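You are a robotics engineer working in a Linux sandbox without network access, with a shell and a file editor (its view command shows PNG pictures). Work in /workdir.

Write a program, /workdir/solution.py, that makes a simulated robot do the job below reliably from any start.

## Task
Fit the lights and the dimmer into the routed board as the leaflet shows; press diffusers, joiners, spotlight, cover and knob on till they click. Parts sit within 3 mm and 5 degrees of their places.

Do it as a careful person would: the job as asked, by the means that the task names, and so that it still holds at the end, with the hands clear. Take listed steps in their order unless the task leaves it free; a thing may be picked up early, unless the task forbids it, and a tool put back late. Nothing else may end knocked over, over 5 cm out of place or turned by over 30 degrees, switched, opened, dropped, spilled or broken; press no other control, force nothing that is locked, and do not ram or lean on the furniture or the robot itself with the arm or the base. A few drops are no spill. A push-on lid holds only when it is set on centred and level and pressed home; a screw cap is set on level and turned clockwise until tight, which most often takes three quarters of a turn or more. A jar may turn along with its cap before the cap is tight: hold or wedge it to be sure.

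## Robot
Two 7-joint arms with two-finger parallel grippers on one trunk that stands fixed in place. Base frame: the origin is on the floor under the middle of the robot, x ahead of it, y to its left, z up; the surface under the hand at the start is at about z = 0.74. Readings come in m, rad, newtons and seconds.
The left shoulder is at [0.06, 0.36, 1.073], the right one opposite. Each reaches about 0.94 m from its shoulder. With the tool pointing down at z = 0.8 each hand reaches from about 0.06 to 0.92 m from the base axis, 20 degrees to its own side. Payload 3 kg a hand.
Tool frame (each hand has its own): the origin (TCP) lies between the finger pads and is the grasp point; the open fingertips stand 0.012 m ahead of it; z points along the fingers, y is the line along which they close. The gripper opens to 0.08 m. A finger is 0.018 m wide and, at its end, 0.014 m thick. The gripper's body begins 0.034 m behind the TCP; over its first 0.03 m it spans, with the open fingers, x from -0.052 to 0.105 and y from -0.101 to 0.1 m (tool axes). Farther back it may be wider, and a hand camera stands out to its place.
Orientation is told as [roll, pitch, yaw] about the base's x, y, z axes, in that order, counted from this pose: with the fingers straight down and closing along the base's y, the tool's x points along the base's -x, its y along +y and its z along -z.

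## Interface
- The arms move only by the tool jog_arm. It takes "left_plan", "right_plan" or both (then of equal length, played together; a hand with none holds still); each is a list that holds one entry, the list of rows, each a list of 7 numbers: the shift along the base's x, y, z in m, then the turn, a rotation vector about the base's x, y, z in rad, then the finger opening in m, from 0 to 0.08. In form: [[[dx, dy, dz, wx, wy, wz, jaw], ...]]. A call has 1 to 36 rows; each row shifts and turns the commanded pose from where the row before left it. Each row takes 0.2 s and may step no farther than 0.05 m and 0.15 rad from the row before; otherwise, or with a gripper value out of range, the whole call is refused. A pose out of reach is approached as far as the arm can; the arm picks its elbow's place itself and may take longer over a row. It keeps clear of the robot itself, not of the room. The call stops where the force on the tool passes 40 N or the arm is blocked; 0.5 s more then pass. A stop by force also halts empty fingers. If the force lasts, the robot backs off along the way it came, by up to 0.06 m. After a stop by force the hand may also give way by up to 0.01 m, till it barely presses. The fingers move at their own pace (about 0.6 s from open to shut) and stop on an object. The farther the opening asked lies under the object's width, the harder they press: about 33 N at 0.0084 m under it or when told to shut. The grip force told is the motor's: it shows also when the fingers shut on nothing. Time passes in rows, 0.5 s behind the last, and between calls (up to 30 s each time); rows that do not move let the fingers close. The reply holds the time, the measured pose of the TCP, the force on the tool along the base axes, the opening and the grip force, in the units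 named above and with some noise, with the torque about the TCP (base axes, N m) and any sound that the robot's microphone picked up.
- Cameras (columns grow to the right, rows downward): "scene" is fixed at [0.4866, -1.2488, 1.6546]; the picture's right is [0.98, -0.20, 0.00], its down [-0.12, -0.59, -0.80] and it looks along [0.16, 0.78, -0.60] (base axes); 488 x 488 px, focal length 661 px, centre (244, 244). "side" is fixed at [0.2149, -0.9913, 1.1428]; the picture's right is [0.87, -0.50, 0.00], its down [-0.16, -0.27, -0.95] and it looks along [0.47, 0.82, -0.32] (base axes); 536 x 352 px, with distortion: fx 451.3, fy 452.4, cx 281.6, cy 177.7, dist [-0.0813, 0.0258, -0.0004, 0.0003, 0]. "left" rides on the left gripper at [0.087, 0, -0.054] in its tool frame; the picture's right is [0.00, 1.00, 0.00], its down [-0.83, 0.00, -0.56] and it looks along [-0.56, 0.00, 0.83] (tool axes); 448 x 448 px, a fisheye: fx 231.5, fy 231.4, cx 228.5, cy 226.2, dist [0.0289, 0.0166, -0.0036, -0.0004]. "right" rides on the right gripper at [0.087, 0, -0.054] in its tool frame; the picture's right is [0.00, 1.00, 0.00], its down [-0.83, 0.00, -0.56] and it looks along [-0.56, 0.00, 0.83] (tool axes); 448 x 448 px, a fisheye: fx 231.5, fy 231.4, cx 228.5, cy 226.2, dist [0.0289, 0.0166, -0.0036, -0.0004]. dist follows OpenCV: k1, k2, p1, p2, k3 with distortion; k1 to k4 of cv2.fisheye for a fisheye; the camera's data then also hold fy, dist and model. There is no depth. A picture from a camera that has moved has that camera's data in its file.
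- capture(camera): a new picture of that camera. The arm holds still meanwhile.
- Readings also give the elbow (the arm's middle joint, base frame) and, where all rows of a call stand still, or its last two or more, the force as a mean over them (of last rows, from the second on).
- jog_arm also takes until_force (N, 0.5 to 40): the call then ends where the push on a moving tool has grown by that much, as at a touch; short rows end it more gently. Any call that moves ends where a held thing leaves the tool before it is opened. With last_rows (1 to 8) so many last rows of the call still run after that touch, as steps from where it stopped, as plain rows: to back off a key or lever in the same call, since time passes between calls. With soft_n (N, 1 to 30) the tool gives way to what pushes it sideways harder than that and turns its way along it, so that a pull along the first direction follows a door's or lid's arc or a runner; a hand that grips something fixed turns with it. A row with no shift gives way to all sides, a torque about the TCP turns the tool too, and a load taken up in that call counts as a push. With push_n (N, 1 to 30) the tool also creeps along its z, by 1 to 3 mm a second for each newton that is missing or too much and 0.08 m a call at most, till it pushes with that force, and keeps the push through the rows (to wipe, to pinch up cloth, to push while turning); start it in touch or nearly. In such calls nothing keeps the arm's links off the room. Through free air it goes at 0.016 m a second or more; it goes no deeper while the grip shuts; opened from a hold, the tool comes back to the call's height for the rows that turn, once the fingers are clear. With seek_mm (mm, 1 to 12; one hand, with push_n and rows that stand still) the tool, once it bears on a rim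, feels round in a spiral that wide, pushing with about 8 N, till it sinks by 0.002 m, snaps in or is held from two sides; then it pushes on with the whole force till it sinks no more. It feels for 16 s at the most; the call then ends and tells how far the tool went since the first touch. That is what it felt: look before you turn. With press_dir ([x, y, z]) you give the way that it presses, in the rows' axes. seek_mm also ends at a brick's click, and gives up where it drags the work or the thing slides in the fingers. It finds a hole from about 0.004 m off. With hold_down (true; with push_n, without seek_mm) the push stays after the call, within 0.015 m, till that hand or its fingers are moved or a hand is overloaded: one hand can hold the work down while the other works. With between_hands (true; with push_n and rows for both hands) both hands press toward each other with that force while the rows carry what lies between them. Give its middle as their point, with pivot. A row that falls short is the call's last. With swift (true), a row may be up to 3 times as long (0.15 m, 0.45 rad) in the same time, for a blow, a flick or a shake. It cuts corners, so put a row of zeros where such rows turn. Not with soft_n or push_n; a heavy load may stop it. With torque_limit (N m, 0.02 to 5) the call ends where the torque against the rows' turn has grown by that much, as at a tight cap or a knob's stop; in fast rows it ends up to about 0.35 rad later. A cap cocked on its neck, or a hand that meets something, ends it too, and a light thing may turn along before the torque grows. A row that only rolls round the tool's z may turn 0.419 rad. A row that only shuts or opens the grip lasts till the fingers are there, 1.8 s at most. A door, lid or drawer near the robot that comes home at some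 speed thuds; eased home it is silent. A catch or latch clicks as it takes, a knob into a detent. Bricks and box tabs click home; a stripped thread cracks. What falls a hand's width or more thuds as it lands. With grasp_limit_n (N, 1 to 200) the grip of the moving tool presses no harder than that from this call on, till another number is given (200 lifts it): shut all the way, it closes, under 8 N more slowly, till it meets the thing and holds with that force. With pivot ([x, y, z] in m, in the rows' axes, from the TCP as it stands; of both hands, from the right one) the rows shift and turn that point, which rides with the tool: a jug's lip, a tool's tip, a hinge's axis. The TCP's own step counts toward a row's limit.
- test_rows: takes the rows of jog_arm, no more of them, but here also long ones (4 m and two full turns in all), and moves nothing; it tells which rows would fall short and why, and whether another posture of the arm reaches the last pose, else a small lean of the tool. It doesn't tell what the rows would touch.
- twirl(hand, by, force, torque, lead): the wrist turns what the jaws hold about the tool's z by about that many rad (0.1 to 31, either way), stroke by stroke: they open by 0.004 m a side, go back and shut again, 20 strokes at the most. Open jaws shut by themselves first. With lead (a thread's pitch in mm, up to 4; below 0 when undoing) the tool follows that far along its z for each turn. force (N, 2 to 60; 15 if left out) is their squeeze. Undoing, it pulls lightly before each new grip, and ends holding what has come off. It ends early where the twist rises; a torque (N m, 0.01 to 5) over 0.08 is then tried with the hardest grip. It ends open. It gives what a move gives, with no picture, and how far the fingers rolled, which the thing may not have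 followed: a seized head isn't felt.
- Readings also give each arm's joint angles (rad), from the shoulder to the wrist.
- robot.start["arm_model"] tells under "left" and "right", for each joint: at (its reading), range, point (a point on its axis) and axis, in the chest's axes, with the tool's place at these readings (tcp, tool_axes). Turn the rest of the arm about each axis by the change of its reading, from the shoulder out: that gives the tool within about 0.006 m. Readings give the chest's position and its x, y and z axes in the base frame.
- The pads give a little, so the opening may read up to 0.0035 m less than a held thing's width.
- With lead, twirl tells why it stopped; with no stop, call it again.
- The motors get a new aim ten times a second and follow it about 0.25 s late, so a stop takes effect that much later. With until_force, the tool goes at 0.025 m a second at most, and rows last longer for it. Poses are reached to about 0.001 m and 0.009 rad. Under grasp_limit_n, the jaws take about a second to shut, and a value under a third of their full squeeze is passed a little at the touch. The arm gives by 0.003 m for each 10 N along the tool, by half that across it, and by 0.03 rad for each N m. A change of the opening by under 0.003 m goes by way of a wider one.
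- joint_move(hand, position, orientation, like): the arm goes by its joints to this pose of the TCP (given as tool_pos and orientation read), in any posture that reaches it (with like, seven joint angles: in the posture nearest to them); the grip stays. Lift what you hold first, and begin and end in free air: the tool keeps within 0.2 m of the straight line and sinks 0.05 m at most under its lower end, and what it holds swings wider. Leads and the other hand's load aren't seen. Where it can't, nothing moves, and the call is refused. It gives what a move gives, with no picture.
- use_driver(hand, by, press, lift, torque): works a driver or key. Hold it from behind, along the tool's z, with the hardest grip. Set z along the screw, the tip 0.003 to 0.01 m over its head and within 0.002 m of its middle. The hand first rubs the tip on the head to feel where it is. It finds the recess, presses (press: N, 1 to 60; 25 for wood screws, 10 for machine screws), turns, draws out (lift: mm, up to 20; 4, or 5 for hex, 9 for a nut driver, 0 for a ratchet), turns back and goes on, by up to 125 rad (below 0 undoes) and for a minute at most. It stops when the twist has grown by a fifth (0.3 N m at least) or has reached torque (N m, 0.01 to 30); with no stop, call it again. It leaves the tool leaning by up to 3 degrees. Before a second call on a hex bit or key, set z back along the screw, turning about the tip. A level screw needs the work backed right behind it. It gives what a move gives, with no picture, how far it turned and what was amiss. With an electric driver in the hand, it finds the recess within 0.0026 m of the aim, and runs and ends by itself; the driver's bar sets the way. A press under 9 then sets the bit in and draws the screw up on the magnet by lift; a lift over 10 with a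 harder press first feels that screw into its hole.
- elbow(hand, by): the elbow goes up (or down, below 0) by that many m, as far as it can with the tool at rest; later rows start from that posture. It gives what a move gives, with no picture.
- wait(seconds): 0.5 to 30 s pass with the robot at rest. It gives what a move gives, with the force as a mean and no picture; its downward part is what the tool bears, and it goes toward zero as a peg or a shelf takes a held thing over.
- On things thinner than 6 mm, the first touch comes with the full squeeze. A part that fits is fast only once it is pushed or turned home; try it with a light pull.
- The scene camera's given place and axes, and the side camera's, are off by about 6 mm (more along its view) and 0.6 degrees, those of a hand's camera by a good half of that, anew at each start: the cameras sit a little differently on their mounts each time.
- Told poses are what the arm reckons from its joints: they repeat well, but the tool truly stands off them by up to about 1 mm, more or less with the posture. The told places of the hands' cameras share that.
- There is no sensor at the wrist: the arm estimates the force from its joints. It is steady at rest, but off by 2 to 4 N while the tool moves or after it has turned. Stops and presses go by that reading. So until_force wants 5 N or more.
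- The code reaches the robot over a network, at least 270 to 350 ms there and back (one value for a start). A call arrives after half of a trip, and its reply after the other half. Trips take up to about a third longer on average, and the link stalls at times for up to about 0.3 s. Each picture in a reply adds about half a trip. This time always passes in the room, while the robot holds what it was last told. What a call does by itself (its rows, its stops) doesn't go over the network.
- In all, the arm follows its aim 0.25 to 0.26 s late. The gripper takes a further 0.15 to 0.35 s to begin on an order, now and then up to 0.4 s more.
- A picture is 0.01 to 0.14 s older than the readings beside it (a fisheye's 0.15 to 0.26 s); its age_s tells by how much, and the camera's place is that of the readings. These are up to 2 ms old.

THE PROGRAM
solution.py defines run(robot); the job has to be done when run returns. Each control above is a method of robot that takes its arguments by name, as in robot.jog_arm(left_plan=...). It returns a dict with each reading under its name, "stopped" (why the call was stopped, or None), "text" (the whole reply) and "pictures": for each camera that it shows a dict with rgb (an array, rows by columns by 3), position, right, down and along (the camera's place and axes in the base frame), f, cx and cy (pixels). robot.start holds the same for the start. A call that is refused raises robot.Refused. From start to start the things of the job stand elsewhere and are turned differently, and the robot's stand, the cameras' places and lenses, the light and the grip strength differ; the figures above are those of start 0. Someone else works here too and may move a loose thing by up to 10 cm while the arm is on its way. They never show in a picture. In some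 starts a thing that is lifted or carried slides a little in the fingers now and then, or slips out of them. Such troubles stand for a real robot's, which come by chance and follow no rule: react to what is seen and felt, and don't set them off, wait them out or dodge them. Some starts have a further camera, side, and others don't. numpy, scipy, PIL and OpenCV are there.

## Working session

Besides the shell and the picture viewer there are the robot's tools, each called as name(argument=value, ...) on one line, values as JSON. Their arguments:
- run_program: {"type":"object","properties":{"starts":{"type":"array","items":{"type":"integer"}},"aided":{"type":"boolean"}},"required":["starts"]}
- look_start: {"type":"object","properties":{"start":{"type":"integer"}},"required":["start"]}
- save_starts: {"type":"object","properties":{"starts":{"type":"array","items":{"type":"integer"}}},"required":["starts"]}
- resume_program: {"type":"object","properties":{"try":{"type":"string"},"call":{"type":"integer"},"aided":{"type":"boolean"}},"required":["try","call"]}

Start 0 reads:
time: 0.0
left_tool_pos: [0.5776, 0.1938, 1.0497]
left_orientation: [0.0, 0.0, 0.0]
left_ft_force: [0.0, 0.0, 0.0]
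left_torque: [0.0, 0.0, 0.0]
left_finger_gap: 0.08
left_gripper_force: 0.0
left_joint angles: [0.218, 0.01, 0.093, 2.114, -0.002, 1.018, 0.311]
left_elbow: [0.1421, 0.3339, 1.388]
right_tool_pos: [0.5914, -0.2657, 1.0186]
right_orientation: [0.0, 0.0, -0.002]
right_ft_force: [0.0, 0.0, 0.0]
right_torque: [0.0, 0.0, 0.0]
right_finger_gap: 0.08
right_gripper_force: 0.1
right_joint angles: [0.094, 0.035, 0.082, 2.169, -0.003, 0.939, 0.18]
right_elbow: [0.152, -0.345, 1.3859]
chest position: [0.0, 0.0, 1.0729]
chest axes: [[1.0, -0.0002, 0.0], [0.0002, 1.0, 0.0], [0.0, 0.0, 1.0]]
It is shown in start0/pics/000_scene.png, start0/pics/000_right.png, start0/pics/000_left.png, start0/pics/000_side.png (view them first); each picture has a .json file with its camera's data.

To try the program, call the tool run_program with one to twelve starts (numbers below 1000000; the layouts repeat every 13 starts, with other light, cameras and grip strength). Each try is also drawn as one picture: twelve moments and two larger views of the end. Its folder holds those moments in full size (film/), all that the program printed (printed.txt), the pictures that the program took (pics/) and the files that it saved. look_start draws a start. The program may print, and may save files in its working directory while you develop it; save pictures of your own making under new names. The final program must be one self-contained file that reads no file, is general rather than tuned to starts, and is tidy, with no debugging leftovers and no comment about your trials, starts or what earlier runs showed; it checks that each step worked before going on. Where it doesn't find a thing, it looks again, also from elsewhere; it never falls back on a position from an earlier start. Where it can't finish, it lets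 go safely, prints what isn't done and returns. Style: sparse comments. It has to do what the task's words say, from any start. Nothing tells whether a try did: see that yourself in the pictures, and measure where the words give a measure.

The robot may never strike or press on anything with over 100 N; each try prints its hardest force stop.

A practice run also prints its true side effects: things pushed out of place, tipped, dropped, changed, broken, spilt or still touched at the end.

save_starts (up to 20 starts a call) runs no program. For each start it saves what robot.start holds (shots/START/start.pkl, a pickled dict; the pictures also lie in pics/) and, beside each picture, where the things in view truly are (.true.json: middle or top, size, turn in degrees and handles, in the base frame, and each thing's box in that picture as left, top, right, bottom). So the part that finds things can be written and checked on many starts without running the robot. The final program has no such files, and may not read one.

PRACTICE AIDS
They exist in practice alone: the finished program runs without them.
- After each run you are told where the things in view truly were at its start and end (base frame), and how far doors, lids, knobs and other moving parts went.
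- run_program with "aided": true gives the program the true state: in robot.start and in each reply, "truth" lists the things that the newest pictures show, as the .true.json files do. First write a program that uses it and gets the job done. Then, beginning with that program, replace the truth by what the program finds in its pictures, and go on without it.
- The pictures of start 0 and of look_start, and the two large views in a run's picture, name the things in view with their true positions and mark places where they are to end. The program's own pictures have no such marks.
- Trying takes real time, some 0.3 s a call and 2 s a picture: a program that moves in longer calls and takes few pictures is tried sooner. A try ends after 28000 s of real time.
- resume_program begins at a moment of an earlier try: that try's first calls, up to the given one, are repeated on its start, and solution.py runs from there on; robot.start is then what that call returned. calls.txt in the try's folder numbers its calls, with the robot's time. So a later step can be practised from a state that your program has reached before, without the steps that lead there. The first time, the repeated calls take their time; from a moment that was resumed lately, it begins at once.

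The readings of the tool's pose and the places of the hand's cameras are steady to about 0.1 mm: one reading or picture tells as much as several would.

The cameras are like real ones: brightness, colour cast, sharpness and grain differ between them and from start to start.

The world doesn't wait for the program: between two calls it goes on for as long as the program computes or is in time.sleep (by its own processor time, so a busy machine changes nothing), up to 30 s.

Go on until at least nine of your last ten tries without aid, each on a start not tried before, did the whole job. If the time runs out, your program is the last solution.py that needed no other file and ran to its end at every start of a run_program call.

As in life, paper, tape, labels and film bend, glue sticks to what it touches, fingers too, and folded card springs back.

```bash
cd /workdir; ls -laR . | head -50; cat start0/pics/*.json; nproc; free -g; python3 -c "import cv2, numpy, scipy; print(cv2.__version__, numpy.__version__, scipy.__version__)"
```

```text
.:
total 16
drwxr-xr-x  4 agent agent 4096 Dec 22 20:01 .
drwxr-xr-x 22 root  root  4096 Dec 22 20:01 ..
drwxr-xr-x  2 agent agent 4096 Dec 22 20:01 pics
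drwxr-xr-x  3 agent agent 4096 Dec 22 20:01 start0

./pics:
total 8
drwxr-xr-x 2 agent agent 4096 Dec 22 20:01 .
drwxr-xr-x 4 agent agent 4096 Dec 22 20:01 ..

./start0:
total 12
drwxr-xr-x 3 agent agent 4096 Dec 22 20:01 .
drwxr-xr-x 4 agent agent 4096 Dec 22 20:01 ..
drwxr-xr-x 2 agent agent 4096 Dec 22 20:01 pics

./start0/pics:
total 1340
drwxr-xr-x 2 agent agent   4096 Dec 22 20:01 .
drwxr-xr-x 3 agent agent   4096 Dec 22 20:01 ..
-rw-r--r-- 1 agent agent    268 Jan  1  1970 000_left.json
-rw-r--r-- 1 agent agent 314871 Jan  1  1970 000_left.png
-rw-r--r-- 1 agent agent    272 Jan  1  1970 000_right.json
-rw-r--r-- 1 agent agent 278481 Jan  1  1970 000_right.png
-rw-r--r-- 1 agent agent    198 Jan  1  1970 000_scene.json
-rw-r--r-- 1 agent agent 407213 Jan  1  1970 000_scene.png
-rw-r--r-- 1 agent agent    277 Jan  1  1970 000_side.json
-rw-r--r-- 1 agent agent 342159 Jan  1  1970 000_side.png
{"position": [0.4905, 0.1932, 1.1054], "right": [-0.0008, 1.0, 0.001], "down": [0.8267, 0.0, 0.5626], "along": [0.5626, 0.0013, -0.8267], "f": 231.5, "cx": 228.5, "cy": 226.2, "fy": 231.4, "dist": [0.0289, 0.0166, -0.0036, -0.0004], "model": "fisheye", "age_s": 0.193}{"position": [0.5045, -0.2662, 1.0721], "right": [0.0002, 1.0, 0.001], "down": [0.8266, -0.0007, 0.5627], "along": [0.5627, 0.0007, -0.8266], "f": 231.5, "cx": 228.5, "cy": 226.2, "fy": 231.4, "dist": [0.0289, 0.0166, -0.0036, -0.0004], "model": "fisheye", "age_s": 0.217}{"position": [0.4866, -1.2488, 1.6546], "right": [0.9807, -0.1954, 0.0], "down": [-0.118, -0.5922, -0.7971], "along": [0.1558, 0.7818, -0.6038], "f": 660.8, "cx": 244.0, "cy": 244.0, "age_s": 0.031}{"position": [0.2149, -0.9913, 1.1428], "right": [0.8675, -0.4974, 0.0], "down": [-0.1572, -0.2741, -0.9488], "along": [0.4719, 0.8231, -0.316], "f": 451.3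, "cx": 281.6, "cy": 177.7, "fy": 452.4, "dist": [-0.0813, 0.0258, -0.0004, 0.0003, 0], "model": "radial", "age_s": 0.036}2
               total        used        free      shared  buff/cache   available
Mem:               3           0           3           0           0           3
Swap:              0           0           0
4.12.0 2.3.5 1.16.1
```

View /workdir/start0/pics/000_scene.png

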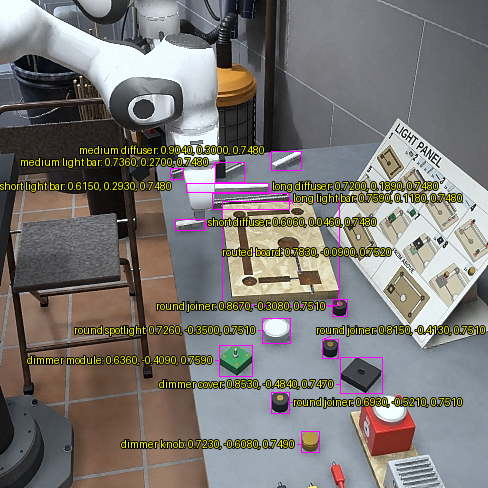

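View /workdir/start0/pics/000_right.png

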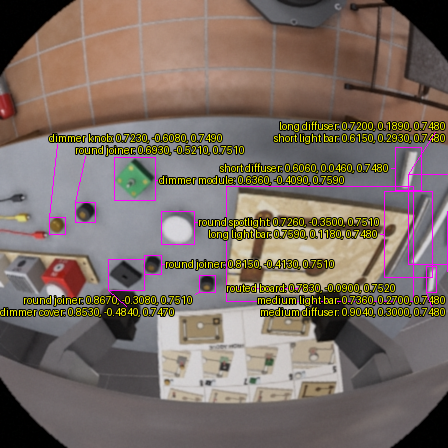

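View /workdir/start0/pics/000_left.png

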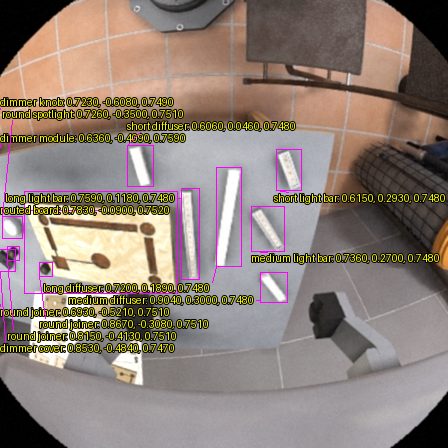

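View /workdir/start0/pics/000_side.png

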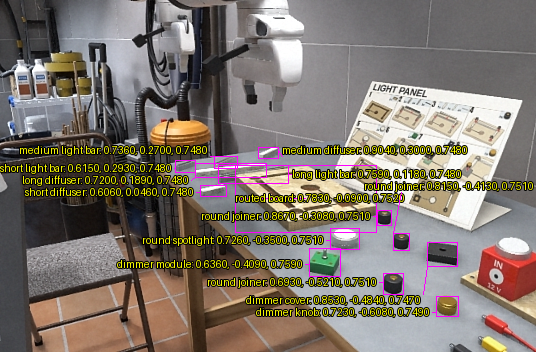

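save_starts(starts=[0,1,2,3,4,5,6,7,8,9,10,11,12])

```text
shots/0: start.pkl, pics/000_scene.true.json, pics/000_right.true.json, pics/000_left.true.json, pics/000_side.true.json
shots/1: start.pkl, pics/000_scene.true.json, pics/000_right.true.json, pics/000_left.true.json, pics/000_side.true.json
shots/2: start.pkl, pics/000_scene.true.json, pics/000_right.true.json, pics/000_left.true.json, pics/000_side.true.json
shots/3: start.pkl, pics/000_scene.true.json, pics/000_right.true.json, pics/000_left.true.json, pics/000_side.true.json
shots/4: start.pkl, pics/000_scene.true.json, pics/000_right.true.json, pics/000_left.true.json, pics/000_side.true.json
shots/5: start.pkl, pics/000_scene.true.json, pics/000_right.true.json, pics/000_left.true.json, pics/000_side.true.json
shots/6: start.pkl, pics/000_scene.true.json, pics/000_right.true.json, pics/000_left.true.json, pics/000_side.true.json
shots/7: start.pkl, pics/000_scene.true.json, pics/000_right.true.json, pics/000_left.true.json, pics/000_side.true.json
shots/8: start.pkl, pics/000_scene.true.json, pics/000_right.true.json, pics/000_left.true.json, pics/000_side.true.json
shots/9: start.pkl, pics/000_scene.true.json, pics/000_right.true.json, pics/000_left.true.json, pics/000_side.true.json
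shots/10: start.pkl, pics/000_scene.true.json, pics/000_right.true.json, pics/000_left.true.json, pics/000_side.true.json
shots/11: start.pkl, pics/000_scene.true.json, pics/000_right.true.json, pics/000_left.true.json, pics/000_side.true.json
shots/12: start.pkl, pics/000_scene.true.json, pics/000_right.true.json, pics/000_left.true.json, pics/000_side.true.json
```

```bash
cd /workdir; ls shots/0/pics; cat shots/0/pics/000_scene.true.json; echo; python3 -c "
import pickle
d=pickle.load(open('shots/0/start.pkl','rb'))
for k,v in d.items():
    if k=='pictures':
        for c,p in v.items(): print(c,{a:(b if a!='rgb' else b.shape) for a,b in p.items()})
    else: print(k,':',v)
"
```

```text
000_left.json
000_left.png
000_left.true.json
000_right.json
000_right.png
000_right.true.json
000_scene.json
000_scene.png
000_scene.true.json
000_side.json
000_side.png
000_side.true.json
{"time_s": 0.0, "things": [{"name": "routed board", "centre": [0.783, -0.09, 0.752], "size": [0.34, 0.22, 0.024], "yaw": 85.0, "tilt": 0, "foot_top_z": [0.74, 0.764], "box": [222, 201, 339, 305]}, {"name": "long light bar", "centre": [0.759, 0.118, 0.748], "size": [0.21, 0.018, 0.016], "yaw": -1.0, "tilt": 0, "foot_top_z": [0.74, 0.756], "box": [212, 193, 289, 209]}, {"name": "medium light bar", "centre": [0.736, 0.27, 0.748], "size": [0.102, 0.018, 0.016], "yaw": 32.0, "tilt": 0, "foot_top_z": [0.74, 0.756], "box": [215, 162, 244, 182]}, {"name": "short light bar", "centre": [0.615, 0.293, 0.748], "size": [0.066, 0.018, 0.016], "yaw": 25.0, "tilt": 0, "foot_top_z": [0.74, 0.756], "box": [170, 168, 183, 179]}, {"name": "dimmer module", "centre": [0.636, -0.409, 0.759], "size": [0.044, 0.044, 0.038], "yaw": 39.0, "tilt": 0, "foot_top_z": [0.74, 0.778], "box": [219, 345, 252, 376]}, {"name": "long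 diffuser", "centre": [0.72, 0.189, 0.748], "size": [0.21, 0.018, 0.016], "yaw": -8.0, "tilt": 0, "foot_top_z": [0.74, 0.756], "box": [186, 183, 268, 192]}, {"name": "medium diffuser", "centre": [0.904, 0.3, 0.748], "size": [0.102, 0.018, 0.016], "yaw": 32.0, "tilt": 0, "foot_top_z": [0.74, 0.756], "box": [271, 151, 301, 170]}, {"name": "short diffuser", "centre": [0.606, 0.046, 0.748], "size": [0.066, 0.018, 0.016], "yaw": -173.0, "tilt": 0, "foot_top_z": [0.74, 0.756], "box": [175, 219, 204, 230]}, {"name": "round joiner", "centre": [0.693, -0.521, 0.751], "size": [0.03, 0.03, 0.022], "yaw": -66.0, "tilt": 0, "foot_top_z": [0.74, 0.762], "box": [271, 392, 289, 413]}, {"name": "round joiner", "centre": [0.867, -0.308, 0.751], "size": [0.03, 0.03, 0.022], "yaw": -28.0, "tilt": 0, "foot_top_z": [0.74, 0.762], "box": [332, 299, 347, 316]}, {"name": "round joiner", "centre": [0.815, -0.413, 0.751], "size": [0.03, 0.03, 0.022], "yaw": 2.0, "tilt": 0, "foot_top_z": [0.74, 0.762], "box": [322, 339, 338, 358]}, {"name": "round spotlight", "centre": [0.726, -0.35, 0.751], "size": [0.054, 0.054, 0.022], "yaw": 83.0, "tilt": 0, "foot_top_z": [0.74, 0.762], "box": [262, 318, 290, 343]}, {"name": "dimmer cover", "centre": [0.853, -0.484, 0.747], "size": [0.053, 0.053, 0.015], "yaw": -50.0, "tilt": 0, "foot_top_z": [0.74, 0.755], "box": [340, 357, 382, 393]}, {"name": "dimmer knob", "centre": [0.723, -0.608, 0.749], "size": [0.028, 0.028, 0.018], "yaw": -108.0, "tilt": 0, "foot_top_z": [0.74, 0.758], "box": [301, 431, 319, 452]}]}
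stopped : None
text : time: 0.0
left_tool_pos: [0.5776, 0.1938, 1.0497]
left_orientation: [0.0, 0.0, 0.0]
left_ft_force: [0.0, 0.0, 0.0]
left_torque: [0.0, 0.0, 0.0]
left_finger_gap: 0.08
left_gripper_force: 0.0
left_joint angles: [0.218, 0.01, 0.093, 2.114, -0.002, 1.018, 0.311]
left_elbow: [0.1421, 0.3339, 1.388]
right_tool_pos: [0.5914, -0.2657, 1.0186]
right_orientation: [0.0, 0.0, -0.002]
right_ft_force: [0.0, 0.0, 0.0]
right_torque: [0.0, 0.0, 0.0]
right_finger_gap: 0.08
right_gripper_force: 0.1
right_joint angles: [0.094, 0.035, 0.082, 2.169, -0.003, 0.939, 0.18]
right_elbow: [0.152, -0.345, 1.3859]
chest position: [0.0, 0.0, 1.0729]
chest axes: [[1.0, -0.0002, 0.0], [0.0002, 1.0, 0.0], [0.0, 0.0, 1.0]]
time : 0.0
left_tool_pos : [0.5776, 0.1938, 1.0497]
left_orientation : [0.0, 0.0, 0.0]
left_ft_force : [0.0, 0.0, 0.0]
left_torque : [0.0, 0.0, 0.0]
left_finger_gap : 0.08
left_gripper_force : 0.0
left_joint angles : [0.218, 0.01, 0.093, 2.114, -0.002, 1.018, 0.311]
left_elbow : [0.1421, 0.3339, 1.388]
right_tool_pos : [0.5914, -0.2657, 1.0186]
right_orientation : [0.0, 0.0, -0.002]
right_ft_force : [0.0, 0.0, 0.0]
right_torque : [0.0, 0.0, 0.0]
right_finger_gap : 0.08
right_gripper_force : 0.1
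right_joint angles : [0.094, 0.035, 0.082, 2.169, -0.003, 0.939, 0.18]
right_elbow : [0.152, -0.345, 1.3859]
chest position : [0.0, 0.0, 1.0729]
chest axes : [[1.0, -0.0002, 0.0], [0.0002, 1.0, 0.0], [0.0, 0.0, 1.0]]
scene {'position': array([ 0.4866, -1.2488,  1.6546]), 'right': array([ 0.9807, -0.1954,  0.    ]), 'down': array([-0.118 , -0.5922, -0.7971]), 'along': array([ 0.1558,  0.7818, -0.6038]), 'f': 660.8, 'cx': 244.0, 'cy': 244.0, 'age_s': 0.031, 'rgb': (488, 488, 3)}
right {'position': array([ 0.5045, -0.2662,  1.0721]), 'right': array([2.e-04, 1.e+00, 1.e-03]), 'down': array([ 8.266e-01, -7.000e-04,  5.627e-01]), 'along': array([ 5.627e-01,  7.000e-04, -8.266e-01]), 'f': 231.5, 'cx': 228.5, 'cy': 226.2, 'fy': 231.4, 'dist': array([ 0.0289,  0.0166, -0.0036, -0.0004]), 'model': 'fisheye', 'age_s': 0.217, 'rgb': (448, 448, 3)}
left {'position': array([0.4905, 0.1932, 1.1054]), 'right': array([-8.e-04,  1.e+00,  1.e-03]), 'down': array([0.8267, 0.    , 0.5626]), 'along': array([ 0.5626,  0.0013, -0.8267]), 'f': 231.5, 'cx': 228.5, 'cy': 226.2, 'fy': 231.4, 'dist': array([ 0.0289,  0.0166, -0.0036, -0.0004]), 'model': 'fisheye', 'age_s': 0.193, 'rgb': (448, 448, 3)}
side {'position': array([ 0.2149, -0.9913,  1.1428]), 'right': array([ 0.8675, -0.4974,  0.    ]), 'down': array([-0.1572, -0.2741, -0.9488]), 'along': array([ 0.4719,  0.8231, -0.316 ]), 'f': 451.3, 'cx': 281.6, 'cy': 177.7, 'fy': 452.4, 'dist': array([-0.0813,  0.0258, -0.0004,  0.0003,  0.    ]), 'model': 'radial', 'age_s': 0.036, 'rgb': (352, 536, 3)}
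arm_model : {'left': {'at': [0.21747, 0.0096, 0.0932, 2.11429, -0.00105, 1.01805, 0.31102], 'range': [[-2.86234, 2.86234], [-1.72788, 1.72788], [-2.86234, 2.86234], [0.10472, 3.03687], [-2.86234, 2.86234], [-0.57596, 3.12414], [-3.64774, 2.07694]], 'point': [[0.06, 0.36, 0.0], [0.06, 0.36, 0.0], [0.063, 0.3593, 0.316], [0.1415, 0.3341, 0.3152], [0.4938, 0.2209, 0.1837], [0.4938, 0.2209, 0.1837], [0.5776, 0.1939, 0.0767]], 'axis': [[0.0, 0.0, -1.0], [0.2157, 0.9765, 0.0], [-0.0094, 0.0021, -1.0], [0.3057, 0.9521, -0.0009], [-0.81, 0.2606, 0.5253], [0.3063, 0.9519, 0.0], [0.0004, -0.0001, 1.0]], 'slides': [False, False, False, False, False, False, False], 'tcp': [0.5775, 0.1939, -0.0233], 'tool_axes': [[-1.0, 0.0003, 0.0004], [0.0003, 1.0, 0.0001], [-0.0004, 0.0001, -1.0]]}, 'right': {'at': [0.09355, 0.03421, 0.08273, 2.1691, -0.00349, 0.93864, 0.17925], 'range': [[-2.86234, 2.86234], [-1.72788, 1.72788], [-2.86234, 2.86234], [0.10472, 3.03687], [-2.86234, 2.86234], [-0.57596, 3.12414], [-3.64774, 2.07694]], 'point': [[0.06, -0.36, 0.0], [0.06, -0.36, 0.0], [0.0707, -0.359, 0.3158], [0.1519, -0.3445, 0.313], [0.5048, -0.2812, 0.1526], [0.5048, -0.2812, 0.1526], [0.5914, -0.2656, 0.0456]], 'axis': [[0.0, 0.0, 1.0], [-0.0935, 0.9956, 0.0], [0.034, 0.0032, 0.9994], [-0.1753, 0.9845, 0.0028], [0.7939, 0.1431, -0.591], [-0.1774, 0.9841, 0.0], [-0.0001, -0.0001, -1.0]], 'slides': [False, False, False, False, False, False, False], 'tcp': [0.5914, -0.2656, -0.0544], 'tool_axes': [[-1.0, 0.0009, 0.0001], [0.0009, 1.0, -0.0001], [-0.0001, -0.0001, -1.0]]}}
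```

```bash
cd /workdir; cat > montage.py <<'E'
import sys, cv2, numpy as np
def montage(paths, out, cols=3, scale=1.0):
    ims=[cv2.imread(p) if isinstance(p,str) else p for p in paths]
    ims=[cv2.resize(i,None,fx=scale,fy=scale,interpolation=cv2.INTER_CUBIC if scale>1 else cv2.INTER_AREA) for i in ims]
    h=max(i.shape[0] for i in ims); w=max(i.shape[1] for i in ims)
    rows=(len(ims)+cols-1)//cols
    M=np.zeros((rows*h,cols*w,3),np.uint8)
    for k,i in enumerate(ims):
        M[k//cols*h:k//cols*h+i.shape[0],k%cols*w:k%cols*w+i.shape[1]]=i
    cv2.imwrite(out,M)
if __name__=='__main__':
    montage(sys.argv[4:],sys.argv[1],int(sys.argv[2]),float(sys.argv[3]))
E
mkdir -p v; python3 montage.py v/a.png 4 0.9 shots/{1,2,3,4,5,6,7,8,9,10,11,12}/pics/000_scene.png
python3 -c "
import json
for s in range(13):
    T={}
    d=json.load(open(f'shots/{s}/pics/000_scene.true.json'))
    print('--',s)
    for t in d['things']: print('  ',t['name'],t['centre'],t['size'],t['yaw'],t['foot_top_z'])
"
```

```text
-- 0
   routed board [0.783, -0.09, 0.752] [0.34, 0.22, 0.024] 85.0 [0.74, 0.764]
   long light bar [0.759, 0.118, 0.748] [0.21, 0.018, 0.016] -1.0 [0.74, 0.756]
   medium light bar [0.736, 0.27, 0.748] [0.102, 0.018, 0.016] 32.0 [0.74, 0.756]
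   short light bar [0.615, 0.293, 0.748] [0.066, 0.018, 0.016] 25.0 [0.74, 0.756]
   dimmer module [0.636, -0.409, 0.759] [0.044, 0.044, 0.038] 39.0 [0.74, 0.778]
   long diffuser [0.72, 0.189, 0.748] [0.21, 0.018, 0.016] -8.0 [0.74, 0.756]
   medium diffuser [0.904, 0.3, 0.748] [0.102, 0.018, 0.016] 32.0 [0.74, 0.756]
   short diffuser [0.606, 0.046, 0.748] [0.066, 0.018, 0.016] -173.0 [0.74, 0.756]
   round joiner [0.693, -0.521, 0.751] [0.03, 0.03, 0.022] -66.0 [0.74, 0.762]
   round joiner [0.867, -0.308, 0.751] [0.03, 0.03, 0.022] -28.0 [0.74, 0.762]
   round joiner [0.815, -0.413, 0.751] [0.03, 0.03, 0.022] 2.0 [0.74, 0.762]
   round spotlight [0.726, -0.35, 0.751] [0.054, 0.054, 0.022] 83.0 [0.74, 0.762]
   dimmer cover [0.853, -0.484, 0.747] [0.053, 0.053, 0.015] -50.0 [0.74, 0.755]
   dimmer knob [0.723, -0.608, 0.749] [0.028, 0.028, 0.018] -108.0 [0.74, 0.758]
-- 1
   routed board [0.748, -0.036, 0.752] [0.34, 0.22, 0.024] -88.0 [0.74, 0.764]
   long light bar [0.676, 0.18, 0.748] [0.21, 0.018, 0.016] -2.0 [0.74, 0.756]
   medium light bar [0.909, 0.346, 0.748] [0.102, 0.018, 0.016] 42.0 [0.74, 0.756]
   short light bar [0.619, 0.297, 0.748] [0.066, 0.018, 0.016] 20.0 [0.74, 0.756]
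   dimmer module [0.582, -0.22, 0.759] [0.044, 0.044, 0.038] 96.0 [0.74, 0.778]
   long diffuser [0.769, 0.22, 0.748] [0.21, 0.018, 0.016] 1.0 [0.74, 0.756]
   medium diffuser [0.745, 0.292, 0.748] [0.102, 0.018, 0.016] -36.0 [0.74, 0.756]
   short diffuser [0.677, 0.383, 0.748] [0.066, 0.018, 0.016] 163.0 [0.74, 0.756]
   round joiner [0.621, -0.314, 0.751] [0.03, 0.03, 0.022] -60.0 [0.74, 0.762]
   round joiner [0.762, -0.284, 0.751] [0.03, 0.03, 0.022] 42.0 [0.74, 0.762]
   round joiner [0.768, -0.475, 0.751] [0.03, 0.03, 0.022] 56.0 [0.74, 0.762]
   round spotlight [0.616, -0.524, 0.751] [0.054, 0.054, 0.022] 45.0 [0.74, 0.762]
   dimmer cover [0.929, -0.284, 0.747] [0.053, 0.053, 0.015] -28.0 [0.74, 0.755]
   dimmer knob [0.634, -0.401, 0.749] [0.028, 0.028, 0.018] -150.0 [0.74, 0.758]
-- 2
   routed board [0.74, -0.045, 0.752] [0.34, 0.22, 0.024] 2.0 [0.74, 0.764]
   long light bar [0.769, 0.179, 0.748] [0.21, 0.018, 0.016] 0.0 [0.74, 0.756]
   medium light bar [0.808, 0.285, 0.748] [0.102, 0.018, 0.016] 0.0 [0.74, 0.756]
   short light bar [0.796, 0.124, 0.748] [0.066, 0.018, 0.016] -10.0 [0.74, 0.756]
   dimmer module [0.665, -0.364, 0.759] [0.044, 0.044, 0.038] -87.0 [0.74, 0.778]
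   long diffuser [0.786, 0.238, 0.748] [0.21, 0.018, 0.016] 1.0 [0.74, 0.756]
   medium diffuser [0.659, 0.304, 0.748] [0.102, 0.018, 0.016] -177.0 [0.74, 0.756]
   short diffuser [0.605, 0.207, 0.748] [0.066, 0.018, 0.016] 63.0 [0.74, 0.756]
   round joiner [0.935, -0.356, 0.751] [0.03, 0.03, 0.022] 8.0 [0.74, 0.762]
   round joiner [0.66, -0.203, 0.751] [0.03, 0.03, 0.022] -142.0 [0.74, 0.762]
   round joiner [0.828, -0.454, 0.751] [0.03, 0.03, 0.022] -175.0 [0.74, 0.762]
   round spotlight [0.736, -0.21, 0.751] [0.054, 0.054, 0.022] 100.0 [0.74, 0.762]
   dimmer cover [0.826, -0.308, 0.747] [0.053, 0.053, 0.015] 76.0 [0.74, 0.755]
   dimmer knob [0.896, -0.233, 0.749] [0.028, 0.028, 0.018] -21.0 [0.74, 0.758]
-- 3
   routed board [0.787, 0.009, 0.752] [0.34, 0.22, 0.024] -87.0 [0.74, 0.764]
   long light bar [0.803, 0.247, 0.748] [0.21, 0.018, 0.016] 168.0 [0.74, 0.756]
   medium light bar [0.921, 0.4, 0.748] [0.102, 0.018, 0.016] 177.0 [0.74, 0.756]
   short light bar [0.63, 0.268, 0.748] [0.066, 0.018, 0.016] -162.0 [0.74, 0.756]
   dimmer module [0.763, -0.224, 0.759] [0.044, 0.044, 0.038] -8.0 [0.74, 0.778]
   long diffuser [0.632, 0.09, 0.748] [0.21, 0.018, 0.016] 85.0 [0.74, 0.756]
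   medium diffuser [0.811, 0.344, 0.748] [0.102, 0.018, 0.016] 116.0 [0.74, 0.756]
   short diffuser [0.638, 0.337, 0.748] [0.066, 0.018, 0.016] 162.0 [0.74, 0.756]
   round joiner [0.593, -0.134, 0.751] [0.03, 0.03, 0.022] 38.0 [0.74, 0.762]
   round joiner [0.656, -0.227, 0.751] [0.03, 0.03, 0.022] -105.0 [0.74, 0.762]
   round joiner [0.635, -0.385, 0.751] [0.03, 0.03, 0.022] 156.0 [0.74, 0.762]
   round spotlight [0.775, -0.329, 0.751] [0.054, 0.054, 0.022] -152.0 [0.74, 0.762]
   dimmer cover [0.913, -0.338, 0.747] [0.053, 0.053, 0.015] 108.0 [0.74, 0.755]
   dimmer knob [0.66, -0.282, 0.749] [0.028, 0.028, 0.018] 126.0 [0.74, 0.758]
-- 4
   routed board [0.739, -0.082, 0.752] [0.34, 0.22, 0.024] -179.0 [0.74, 0.764]
   long light bar [0.673, 0.077, 0.748] [0.21, 0.018, 0.016] 3.0 [0.74, 0.756]
   medium light bar [0.603, 0.216, 0.748] [0.102, 0.018, 0.016] -94.0 [0.74, 0.756]
   short light bar [0.824, 0.295, 0.748] [0.066, 0.018, 0.016] -158.0 [0.74, 0.756]
   dimmer module [0.818, -0.338, 0.759] [0.044, 0.044, 0.038] -117.0 [0.74, 0.778]
   long diffuser [0.748, 0.189, 0.748] [0.21, 0.018, 0.016] 33.0 [0.74, 0.756]
   medium diffuser [0.674, 0.321, 0.748] [0.102, 0.018, 0.016] 96.0 [0.74, 0.756]
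   short diffuser [0.932, 0.285, 0.748] [0.066, 0.018, 0.016] 125.0 [0.74, 0.756]
   round joiner [0.783, -0.471, 0.751] [0.03, 0.03, 0.022] -17.0 [0.74, 0.762]
   round joiner [0.629, -0.236, 0.751] [0.03, 0.03, 0.022] 104.0 [0.74, 0.762]
   round joiner [0.745, -0.332, 0.751] [0.03, 0.03, 0.022] -46.0 [0.74, 0.762]
   round spotlight [0.654, -0.312, 0.751] [0.054, 0.054, 0.022] 151.0 [0.74, 0.762]
   dimmer cover [0.694, -0.465, 0.747] [0.053, 0.053, 0.015] -116.0 [0.74, 0.755]
   dimmer knob [0.625, -0.389, 0.749] [0.028, 0.028, 0.018] -74.0 [0.74, 0.758]
-- 5
   routed board [0.776, -0.038, 0.752] [0.34, 0.22, 0.024] -90.0 [0.74, 0.764]
   long light bar [0.878, 0.338, 0.748] [0.21, 0.018, 0.016] 160.0 [0.74, 0.756]
   medium light bar [0.823, 0.165, 0.748] [0.102, 0.018, 0.016] 5.0 [0.74, 0.756]
   short light bar [0.716, 0.373, 0.748] [0.066, 0.018, 0.016] 65.0 [0.74, 0.756]
   dimmer module [0.764, -0.286, 0.759] [0.044, 0.044, 0.038] -176.0 [0.74, 0.778]
   long diffuser [0.769, 0.206, 0.748] [0.21, 0.018, 0.016] 2.0 [0.74, 0.756]
   medium diffuser [0.904, 0.221, 0.748] [0.102, 0.018, 0.016] 91.0 [0.74, 0.756]
   short diffuser [0.651, 0.264, 0.748] [0.066, 0.018, 0.016] 17.0 [0.74, 0.756]
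   round joiner [0.626, -0.19, 0.751] [0.03, 0.03, 0.022] -91.0 [0.74, 0.762]
   round joiner [0.6, -0.082, 0.751] [0.03, 0.03, 0.022] -166.0 [0.74, 0.762]
   round joiner [0.678, -0.45, 0.751] [0.03, 0.03, 0.022] 146.0 [0.74, 0.762]
   round spotlight [0.86, -0.265, 0.751] [0.054, 0.054, 0.022] -137.0 [0.74, 0.762]
   dimmer cover [0.684, -0.348, 0.747] [0.053, 0.053, 0.015] -5.0 [0.74, 0.755]
   dimmer knob [0.854, -0.455, 0.749] [0.028, 0.028, 0.018] -126.0 [0.74, 0.758]
-- 6
   routed board [0.76, -0.05, 0.752] [0.34, 0.22, 0.024] -90.0 [0.74, 0.764]
   long light bar [0.933, 0.251, 0.748] [0.21, 0.018, 0.016] -90.0 [0.74, 0.756]
   medium light bar [0.672, 0.329, 0.748] [0.102, 0.018, 0.016] 7.0 [0.74, 0.756]
   short light bar [0.732, 0.173, 0.748] [0.066, 0.018, 0.016] -148.0 [0.74, 0.756]
   dimmer module [0.596, 0.038, 0.759] [0.044, 0.044, 0.038] 103.0 [0.74, 0.778]
   long diffuser [0.735, 0.225, 0.748] [0.21, 0.018, 0.016] 0.0 [0.74, 0.756]
   medium diffuser [0.788, 0.345, 0.748] [0.102, 0.018, 0.016] 139.0 [0.74, 0.756]
   short diffuser [0.861, 0.175, 0.748] [0.066, 0.018, 0.016] 16.0 [0.74, 0.756]
   round joiner [0.738, -0.518, 0.751] [0.03, 0.03, 0.022] -34.0 [0.74, 0.762]
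   round joiner [0.933, -0.388, 0.751] [0.03, 0.03, 0.022] 23.0 [0.74, 0.762]
   round joiner [0.722, -0.286, 0.751] [0.03, 0.03, 0.022] -55.0 [0.74, 0.762]
   round spotlight [0.65, -0.467, 0.751] [0.054, 0.054, 0.022] -85.0 [0.74, 0.762]
   dimmer cover [0.759, -0.419, 0.747] [0.053, 0.053, 0.015] -167.0 [0.74, 0.755]
   dimmer knob [0.779, -0.353, 0.749] [0.028, 0.028, 0.018] -17.0 [0.74, 0.758]
-- 7
   routed board [0.778, -0.037, 0.752] [0.34, 0.22, 0.024] -88.0 [0.74, 0.764]
   long light bar [0.721, 0.19, 0.748] [0.21, 0.018, 0.016] -4.0 [0.74, 0.756]
   medium light bar [0.911, 0.297, 0.748] [0.102, 0.018, 0.016] 34.0 [0.74, 0.756]
   short light bar [0.637, 0.309, 0.748] [0.066, 0.018, 0.016] 107.0 [0.74, 0.756]
   dimmer module [0.77, -0.405, 0.759] [0.044, 0.044, 0.038] 135.0 [0.74, 0.778]
   long diffuser [0.62, 0.014, 0.748] [0.21, 0.018, 0.016] 90.0 [0.74, 0.756]
   medium diffuser [0.791, 0.259, 0.748] [0.102, 0.018, 0.016] -173.0 [0.74, 0.756]
   short diffuser [0.781, 0.336, 0.748] [0.066, 0.018, 0.016] 11.0 [0.74, 0.756]
   round joiner [0.659, -0.439, 0.751] [0.03, 0.03, 0.022] -180.0 [0.74, 0.762]
   round joiner [0.62, -0.149, 0.751] [0.03, 0.03, 0.022] -7.0 [0.74, 0.762]
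   round joiner [0.615, -0.317, 0.751] [0.03, 0.03, 0.022] -98.0 [0.74, 0.762]
   round spotlight [0.844, -0.31, 0.751] [0.054, 0.054, 0.022] -136.0 [0.74, 0.762]
   dimmer cover [0.719, -0.326, 0.747] [0.053, 0.053, 0.015] 104.0 [0.74, 0.755]
   dimmer knob [0.85, -0.432, 0.749] [0.028, 0.028, 0.018] -94.0 [0.74, 0.758]
-- 8
   routed board [0.756, -0.052, 0.752] [0.34, 0.22, 0.024] 86.0 [0.74, 0.764]
   long light bar [0.788, 0.158, 0.748] [0.21, 0.018, 0.016] 2.0 [0.74, 0.756]
   medium light bar [0.928, 0.304, 0.748] [0.102, 0.018, 0.016] 93.0 [0.74, 0.756]
   short light bar [0.67, 0.402, 0.748] [0.066, 0.018, 0.016] -166.0 [0.74, 0.756]
   dimmer module [0.765, -0.273, 0.759] [0.044, 0.044, 0.038] 99.0 [0.74, 0.778]
   long diffuser [0.76, 0.217, 0.748] [0.21, 0.018, 0.016] 6.0 [0.74, 0.756]
   medium diffuser [0.731, 0.337, 0.748] [0.102, 0.018, 0.016] -175.0 [0.74, 0.756]
   short diffuser [0.63, 0.344, 0.748] [0.066, 0.018, 0.016] 173.0 [0.74, 0.756]
   round joiner [0.67, -0.421, 0.751] [0.03, 0.03, 0.022] -88.0 [0.74, 0.762]
   round joiner [0.912, -0.464, 0.751] [0.03, 0.03, 0.022] 1.0 [0.74, 0.762]
   round joiner [0.738, -0.421, 0.751] [0.03, 0.03, 0.022] 150.0 [0.74, 0.762]
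   round spotlight [0.812, -0.344, 0.751] [0.054, 0.054, 0.022] 3.0 [0.74, 0.762]
   dimmer cover [0.812, -0.422, 0.747] [0.053, 0.053, 0.015] -91.0 [0.74, 0.755]
   dimmer knob [0.594, -0.3, 0.749] [0.028, 0.028, 0.018] -129.0 [0.74, 0.758]
-- 9
   routed board [0.775, 0.051, 0.752] [0.34, 0.22, 0.024] -88.0 [0.74, 0.764]
   long light bar [0.777, 0.266, 0.748] [0.21, 0.018, 0.016] 2.0 [0.74, 0.756]
   medium light bar [0.594, 0.391, 0.748] [0.102, 0.018, 0.016] -77.0 [0.74, 0.756]
   short light bar [0.597, 0.246, 0.748] [0.066, 0.018, 0.016] -103.0 [0.74, 0.756]
   dimmer module [0.612, -0.059, 0.759] [0.044, 0.044, 0.038] 24.0 [0.74, 0.778]
   long diffuser [0.768, 0.319, 0.748] [0.21, 0.018, 0.016] 6.0 [0.74, 0.756]
   medium diffuser [0.912, 0.391, 0.748] [0.102, 0.018, 0.016] -154.0 [0.74, 0.756]
   short diffuser [0.785, 0.448, 0.748] [0.066, 0.018, 0.016] -51.0 [0.74, 0.756]
   round joiner [0.595, 0.008, 0.751] [0.03, 0.03, 0.022] -103.0 [0.74, 0.762]
   round joiner [0.8, -0.231, 0.751] [0.03, 0.03, 0.022] -45.0 [0.74, 0.762]
   round joiner [0.703, -0.36, 0.751] [0.03, 0.03, 0.022] -131.0 [0.74, 0.762]
   round spotlight [0.63, -0.251, 0.751] [0.054, 0.054, 0.022] -46.0 [0.74, 0.762]
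   dimmer cover [0.697, -0.454, 0.747] [0.053, 0.053, 0.015] -1.0 [0.74, 0.755]
   dimmer knob [0.905, -0.313, 0.749] [0.028, 0.028, 0.018] 118.0 [0.74, 0.758]
   black plug [0.658, -0.545, 0.747] [0.014, 0.014, 0.05] 90.0 [0.74, 0.754]
   red plug [0.75, -0.525, 0.747] [0.014, 0.014, 0.05] 90.0 [0.74, 0.754]
-- 10
   routed board [0.759, 0.063, 0.752] [0.34, 0.22, 0.024] -89.0 [0.74, 0.764]
   long light bar [0.593, 0.211, 0.748] [0.21, 0.018, 0.016] 76.0 [0.74, 0.756]
   medium light bar [0.877, 0.403, 0.748] [0.102, 0.018, 0.016] -92.0 [0.74, 0.756]
   short light bar [0.778, 0.29, 0.748] [0.066, 0.018, 0.016] -156.0 [0.74, 0.756]
   dimmer module [0.661, -0.193, 0.759] [0.044, 0.044, 0.038] 75.0 [0.74, 0.778]
   long diffuser [0.689, 0.359, 0.748] [0.21, 0.018, 0.016] -1.0 [0.74, 0.756]
   medium diffuser [0.628, 0.45, 0.748] [0.102, 0.018, 0.016] 47.0 [0.74, 0.756]
   short diffuser [0.758, 0.421, 0.748] [0.066, 0.018, 0.016] -103.0 [0.74, 0.756]
   round joiner [0.831, -0.195, 0.751] [0.03, 0.03, 0.022] -131.0 [0.74, 0.762]
   round joiner [0.604, -0.018, 0.751] [0.03, 0.03, 0.022] -170.0 [0.74, 0.762]
   round joiner [0.598, -0.28, 0.751] [0.03, 0.03, 0.022] -26.0 [0.74, 0.762]
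   round spotlight [0.929, -0.241, 0.751] [0.054, 0.054, 0.022] 147.0 [0.74, 0.762]
   dimmer cover [0.602, -0.122, 0.747] [0.053, 0.053, 0.015] 92.0 [0.74, 0.755]
   dimmer knob [0.715, -0.347, 0.749] [0.028, 0.028, 0.018] 66.0 [0.74, 0.758]
-- 11
   routed board [0.776, -0.033, 0.752] [0.34, 0.22, 0.024] -91.0 [0.74, 0.764]
   long light bar [0.72, 0.182, 0.748] [0.21, 0.018, 0.016] 8.0 [0.74, 0.756]
   medium light bar [0.907, 0.225, 0.748] [0.102, 0.018, 0.016] 12.0 [0.74, 0.756]
   short light bar [0.921, 0.381, 0.748] [0.066, 0.018, 0.016] 177.0 [0.74, 0.756]
   dimmer module [0.621, -0.109, 0.759] [0.044, 0.044, 0.038] 92.0 [0.74, 0.778]
   long diffuser [0.808, 0.301, 0.748] [0.21, 0.018, 0.016] -167.0 [0.74, 0.756]
   medium diffuser [0.678, 0.414, 0.748] [0.102, 0.018, 0.016] -27.0 [0.74, 0.756]
   short diffuser [0.637, 0.271, 0.748] [0.066, 0.018, 0.016] -29.0 [0.74, 0.756]
   round joiner [0.89, -0.34, 0.751] [0.03, 0.03, 0.022] 102.0 [0.74, 0.762]
   round joiner [0.606, -0.436, 0.751] [0.03, 0.03, 0.022] -51.0 [0.74, 0.762]
   round joiner [0.719, -0.266, 0.751] [0.03, 0.03, 0.022] -95.0 [0.74, 0.762]
   round spotlight [0.806, -0.255, 0.751] [0.054, 0.054, 0.022] -86.0 [0.74, 0.762]
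   dimmer cover [0.808, -0.349, 0.747] [0.053, 0.053, 0.015] 25.0 [0.74, 0.755]
   dimmer knob [0.655, -0.355, 0.749] [0.028, 0.028, 0.018] 119.0 [0.74, 0.758]
-- 12
   routed board [0.793, 0.068, 0.752] [0.34, 0.22, 0.024] -94.0 [0.74, 0.764]
   long light bar [0.772, 0.285, 0.748] [0.21, 0.018, 0.016] 4.0 [0.74, 0.756]
   medium light bar [0.862, 0.39, 0.748] [0.102, 0.018, 0.016] -175.0 [0.74, 0.756]
   short light bar [0.632, 0.27, 0.748] [0.066, 0.018, 0.016] 101.0 [0.74, 0.756]
   dimmer module [0.784, -0.277, 0.759] [0.044, 0.044, 0.038] -2.0 [0.74, 0.778]
   long diffuser [0.683, 0.342, 0.748] [0.21, 0.018, 0.016] -5.0 [0.74, 0.756]
   medium diffuser [0.724, 0.419, 0.748] [0.102, 0.018, 0.016] -33.0 [0.74, 0.756]
   short diffuser [0.633, 0.448, 0.748] [0.066, 0.018, 0.016] 72.0 [0.74, 0.756]
   round joiner [0.763, -0.354, 0.751] [0.03, 0.03, 0.022] -128.0 [0.74, 0.762]
   round joiner [0.621, -0.429, 0.751] [0.03, 0.03, 0.022] -49.0 [0.74, 0.762]
   round joiner [0.75, -0.192, 0.751] [0.03, 0.03, 0.022] -109.0 [0.74, 0.762]
   round spotlight [0.595, -0.308, 0.751] [0.054, 0.054, 0.022] 2.0 [0.74, 0.762]
   dimmer cover [0.6, -0.147, 0.747] [0.053, 0.053, 0.015] 68.0 [0.74, 0.755]
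   dimmer knob [0.629, -0.241, 0.749] [0.028, 0.028, 0.018] 175.0 [0.74, 0.758]
```

View /workdir/v/a.png

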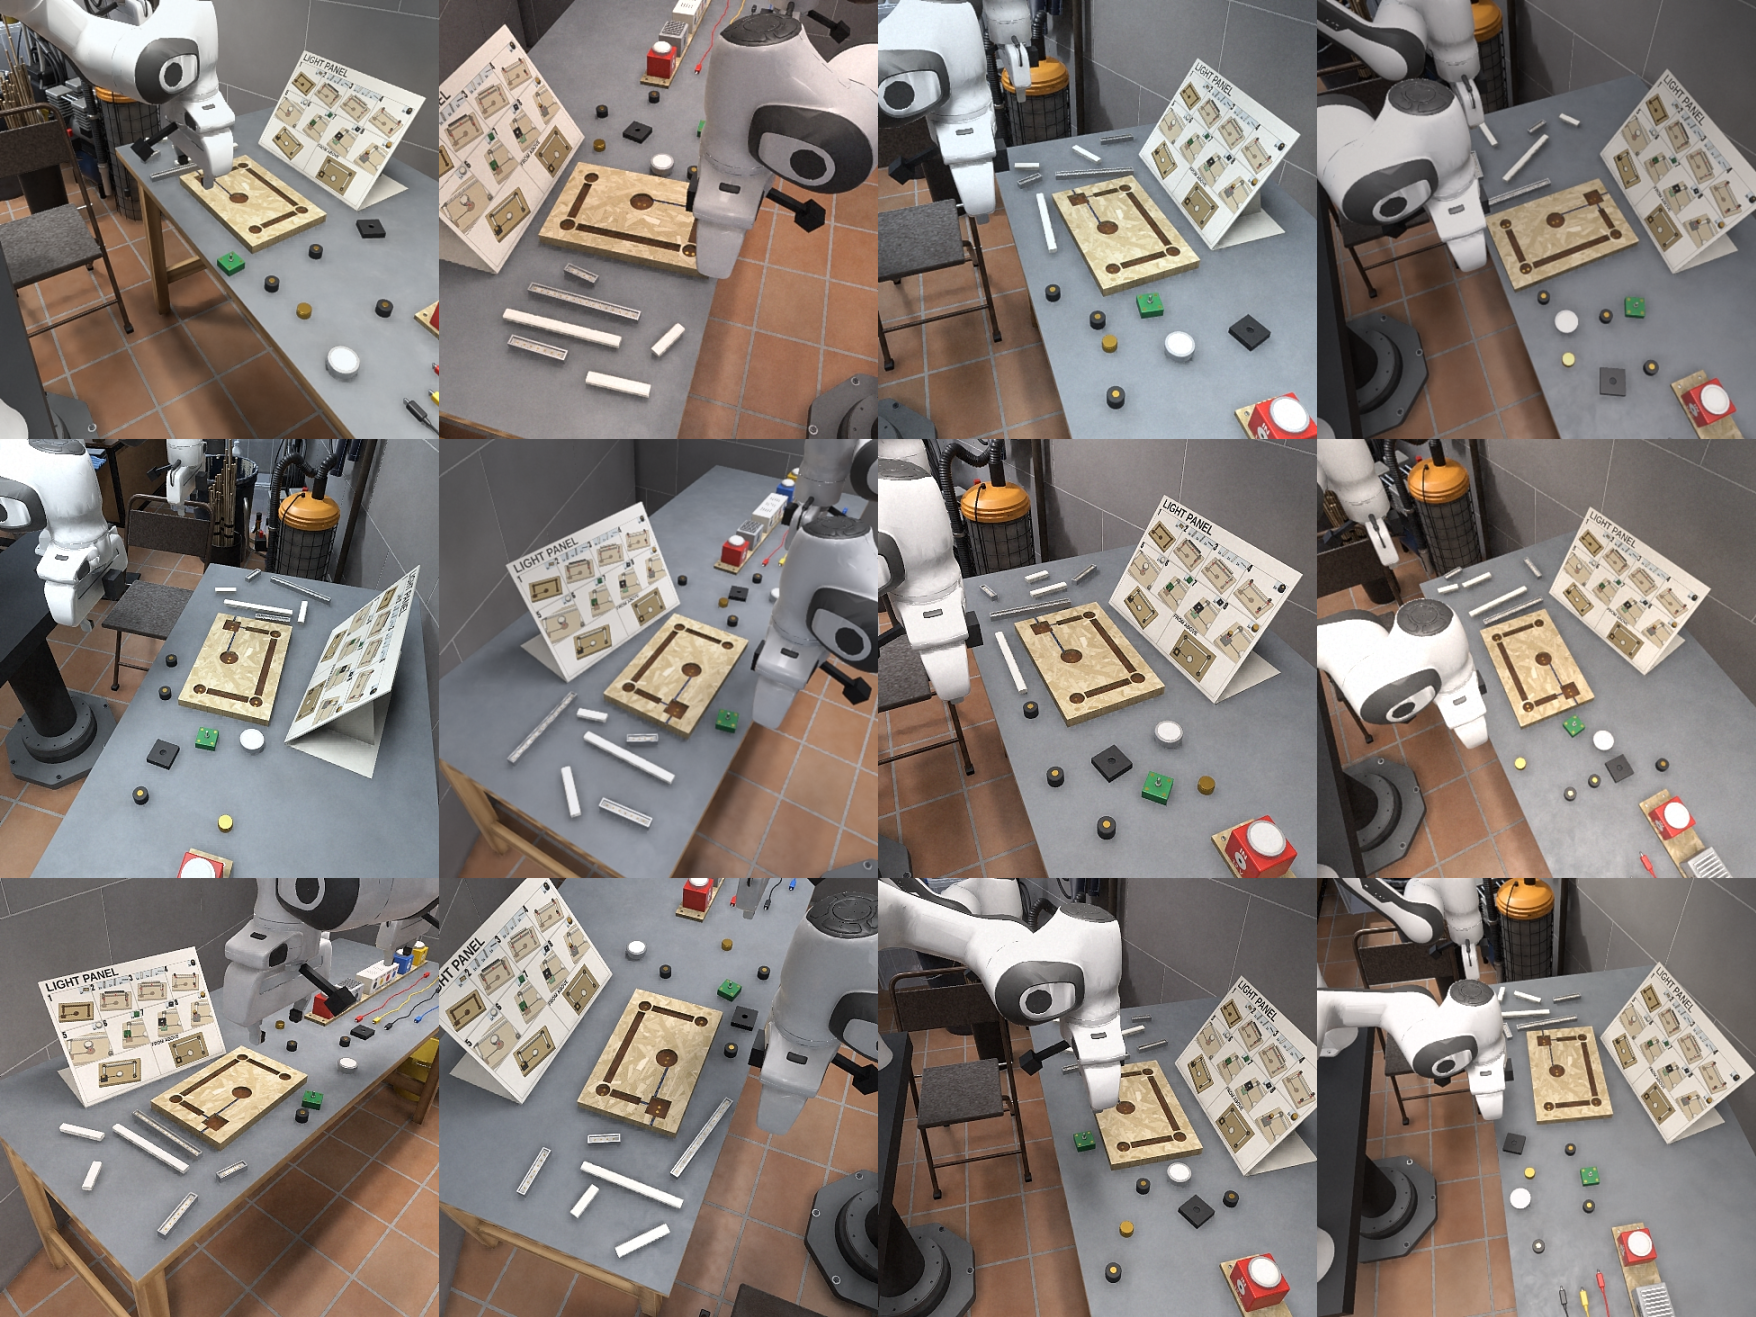

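```bash
cd /workdir; cat > lib0.py <<'E'
import numpy as np, cv2, pickle
from scipy.spatial.transform import Rotation as Rot
R0=np.diag([-1.,1,-1])
def Rof(rpy): return Rot.from_euler('xyz',rpy).as_matrix()@R0
class Arm:
    def __init__(s,robot,name):
        s.r=robot;s.n=name;s.upd(robot.start);s.p=s.mp.copy();s.R=s.mR.copy();s.jaw=0.08
    def upd(s,o):
        s.o=o;s.mp=np.array(o[s.n+'_tool_pos']);s.mR=Rof(o[s.n+'_orientation'])
    def go(s,p,R=None,jaw=None,step=0.04,rstep=0.14,**kw):
        R=s.R if R is None else R
        if jaw is not None: s.jaw=jaw
        d=np.array(p)-s.p; w=Rot.from_matrix(R@s.R.T).as_rotvec()
        n=int(max(1,np.ceil(np.linalg.norm(d)/step),np.ceil(np.linalg.norm(w)/rstep)))
        rows=[[*(d/n),*(w/n),s.jaw]]*n
        for i in range(0,n,36):
            o=s.r.jog_arm(**{s.n+'_plan':[[list(map(float,r)) for r in rows[i:i+36]]]},**kw)
        s.upd(o);s.p=np.array(p,float);s.R=R
        return o
E
cat lib0.py > solution.py; cat >> solution.py <<'E'
def run(robot):
    L=Arm(robot,'left');Rr=Arm(robot,'right')
    print([m for m in dir(robot) if not m.startswith('_')])
    print(robot.start.get('truth'))
    o=L.go([0.55,0.35,1.05])
    print(o['text']); print(o.keys(), o['pictures'].keys())
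    for y,z,x,pit in [(-0.09,1.03,0.78,-0.35),(-0.2,1.0,0.88,-0.35),(-0.09,1.0,0.88,-0.35),(0.02,1.0,0.88,-0.35),(-0.2,0.9,0.85,-0.35),(-0.09,0.9,0.85,-0.35),(0.02,0.9,0.85,-0.35)]:
        o=Rr.go([x,y,z],Rof([0,pit,0]))
        print(o['stopped'],o['right_tool_pos'],o['right_orientation'],o['time'],list(o['pictures']))
        o=robot.capture(camera='right')
    print(o['text'])
    for x,y,z in [(0.75,-0.09,0.95),(0.75,-0.2,0.83),(0.75,0.0,0.83),(0.66,-0.41,0.82),(0.73,-0.35,0.8),(0.84,-0.45,0.8),(0.72,-0.57,0.8)]:
        o=Rr.go([x,y,z],Rof([0,0,0]))
        print(o['stopped'],o['right_tool_pos'],o['right_orientation'],o['time'],list(o['pictures']))
        o=robot.capture(camera='right')
    for x,y,z in [(0.75,0.15,0.85),(0.62,0.29,0.79),(0.74,0.27,0.79),(0.606,0.046,0.8)]:
        o=L.go([x,y,z],Rof([0,0,0]))
        print(o['stopped'],o['left_tool_pos'],o['left_orientation'],o['time'],list(o['pictures']))
        o=robot.capture(camera='left')
E
```

```text
(no output)
```

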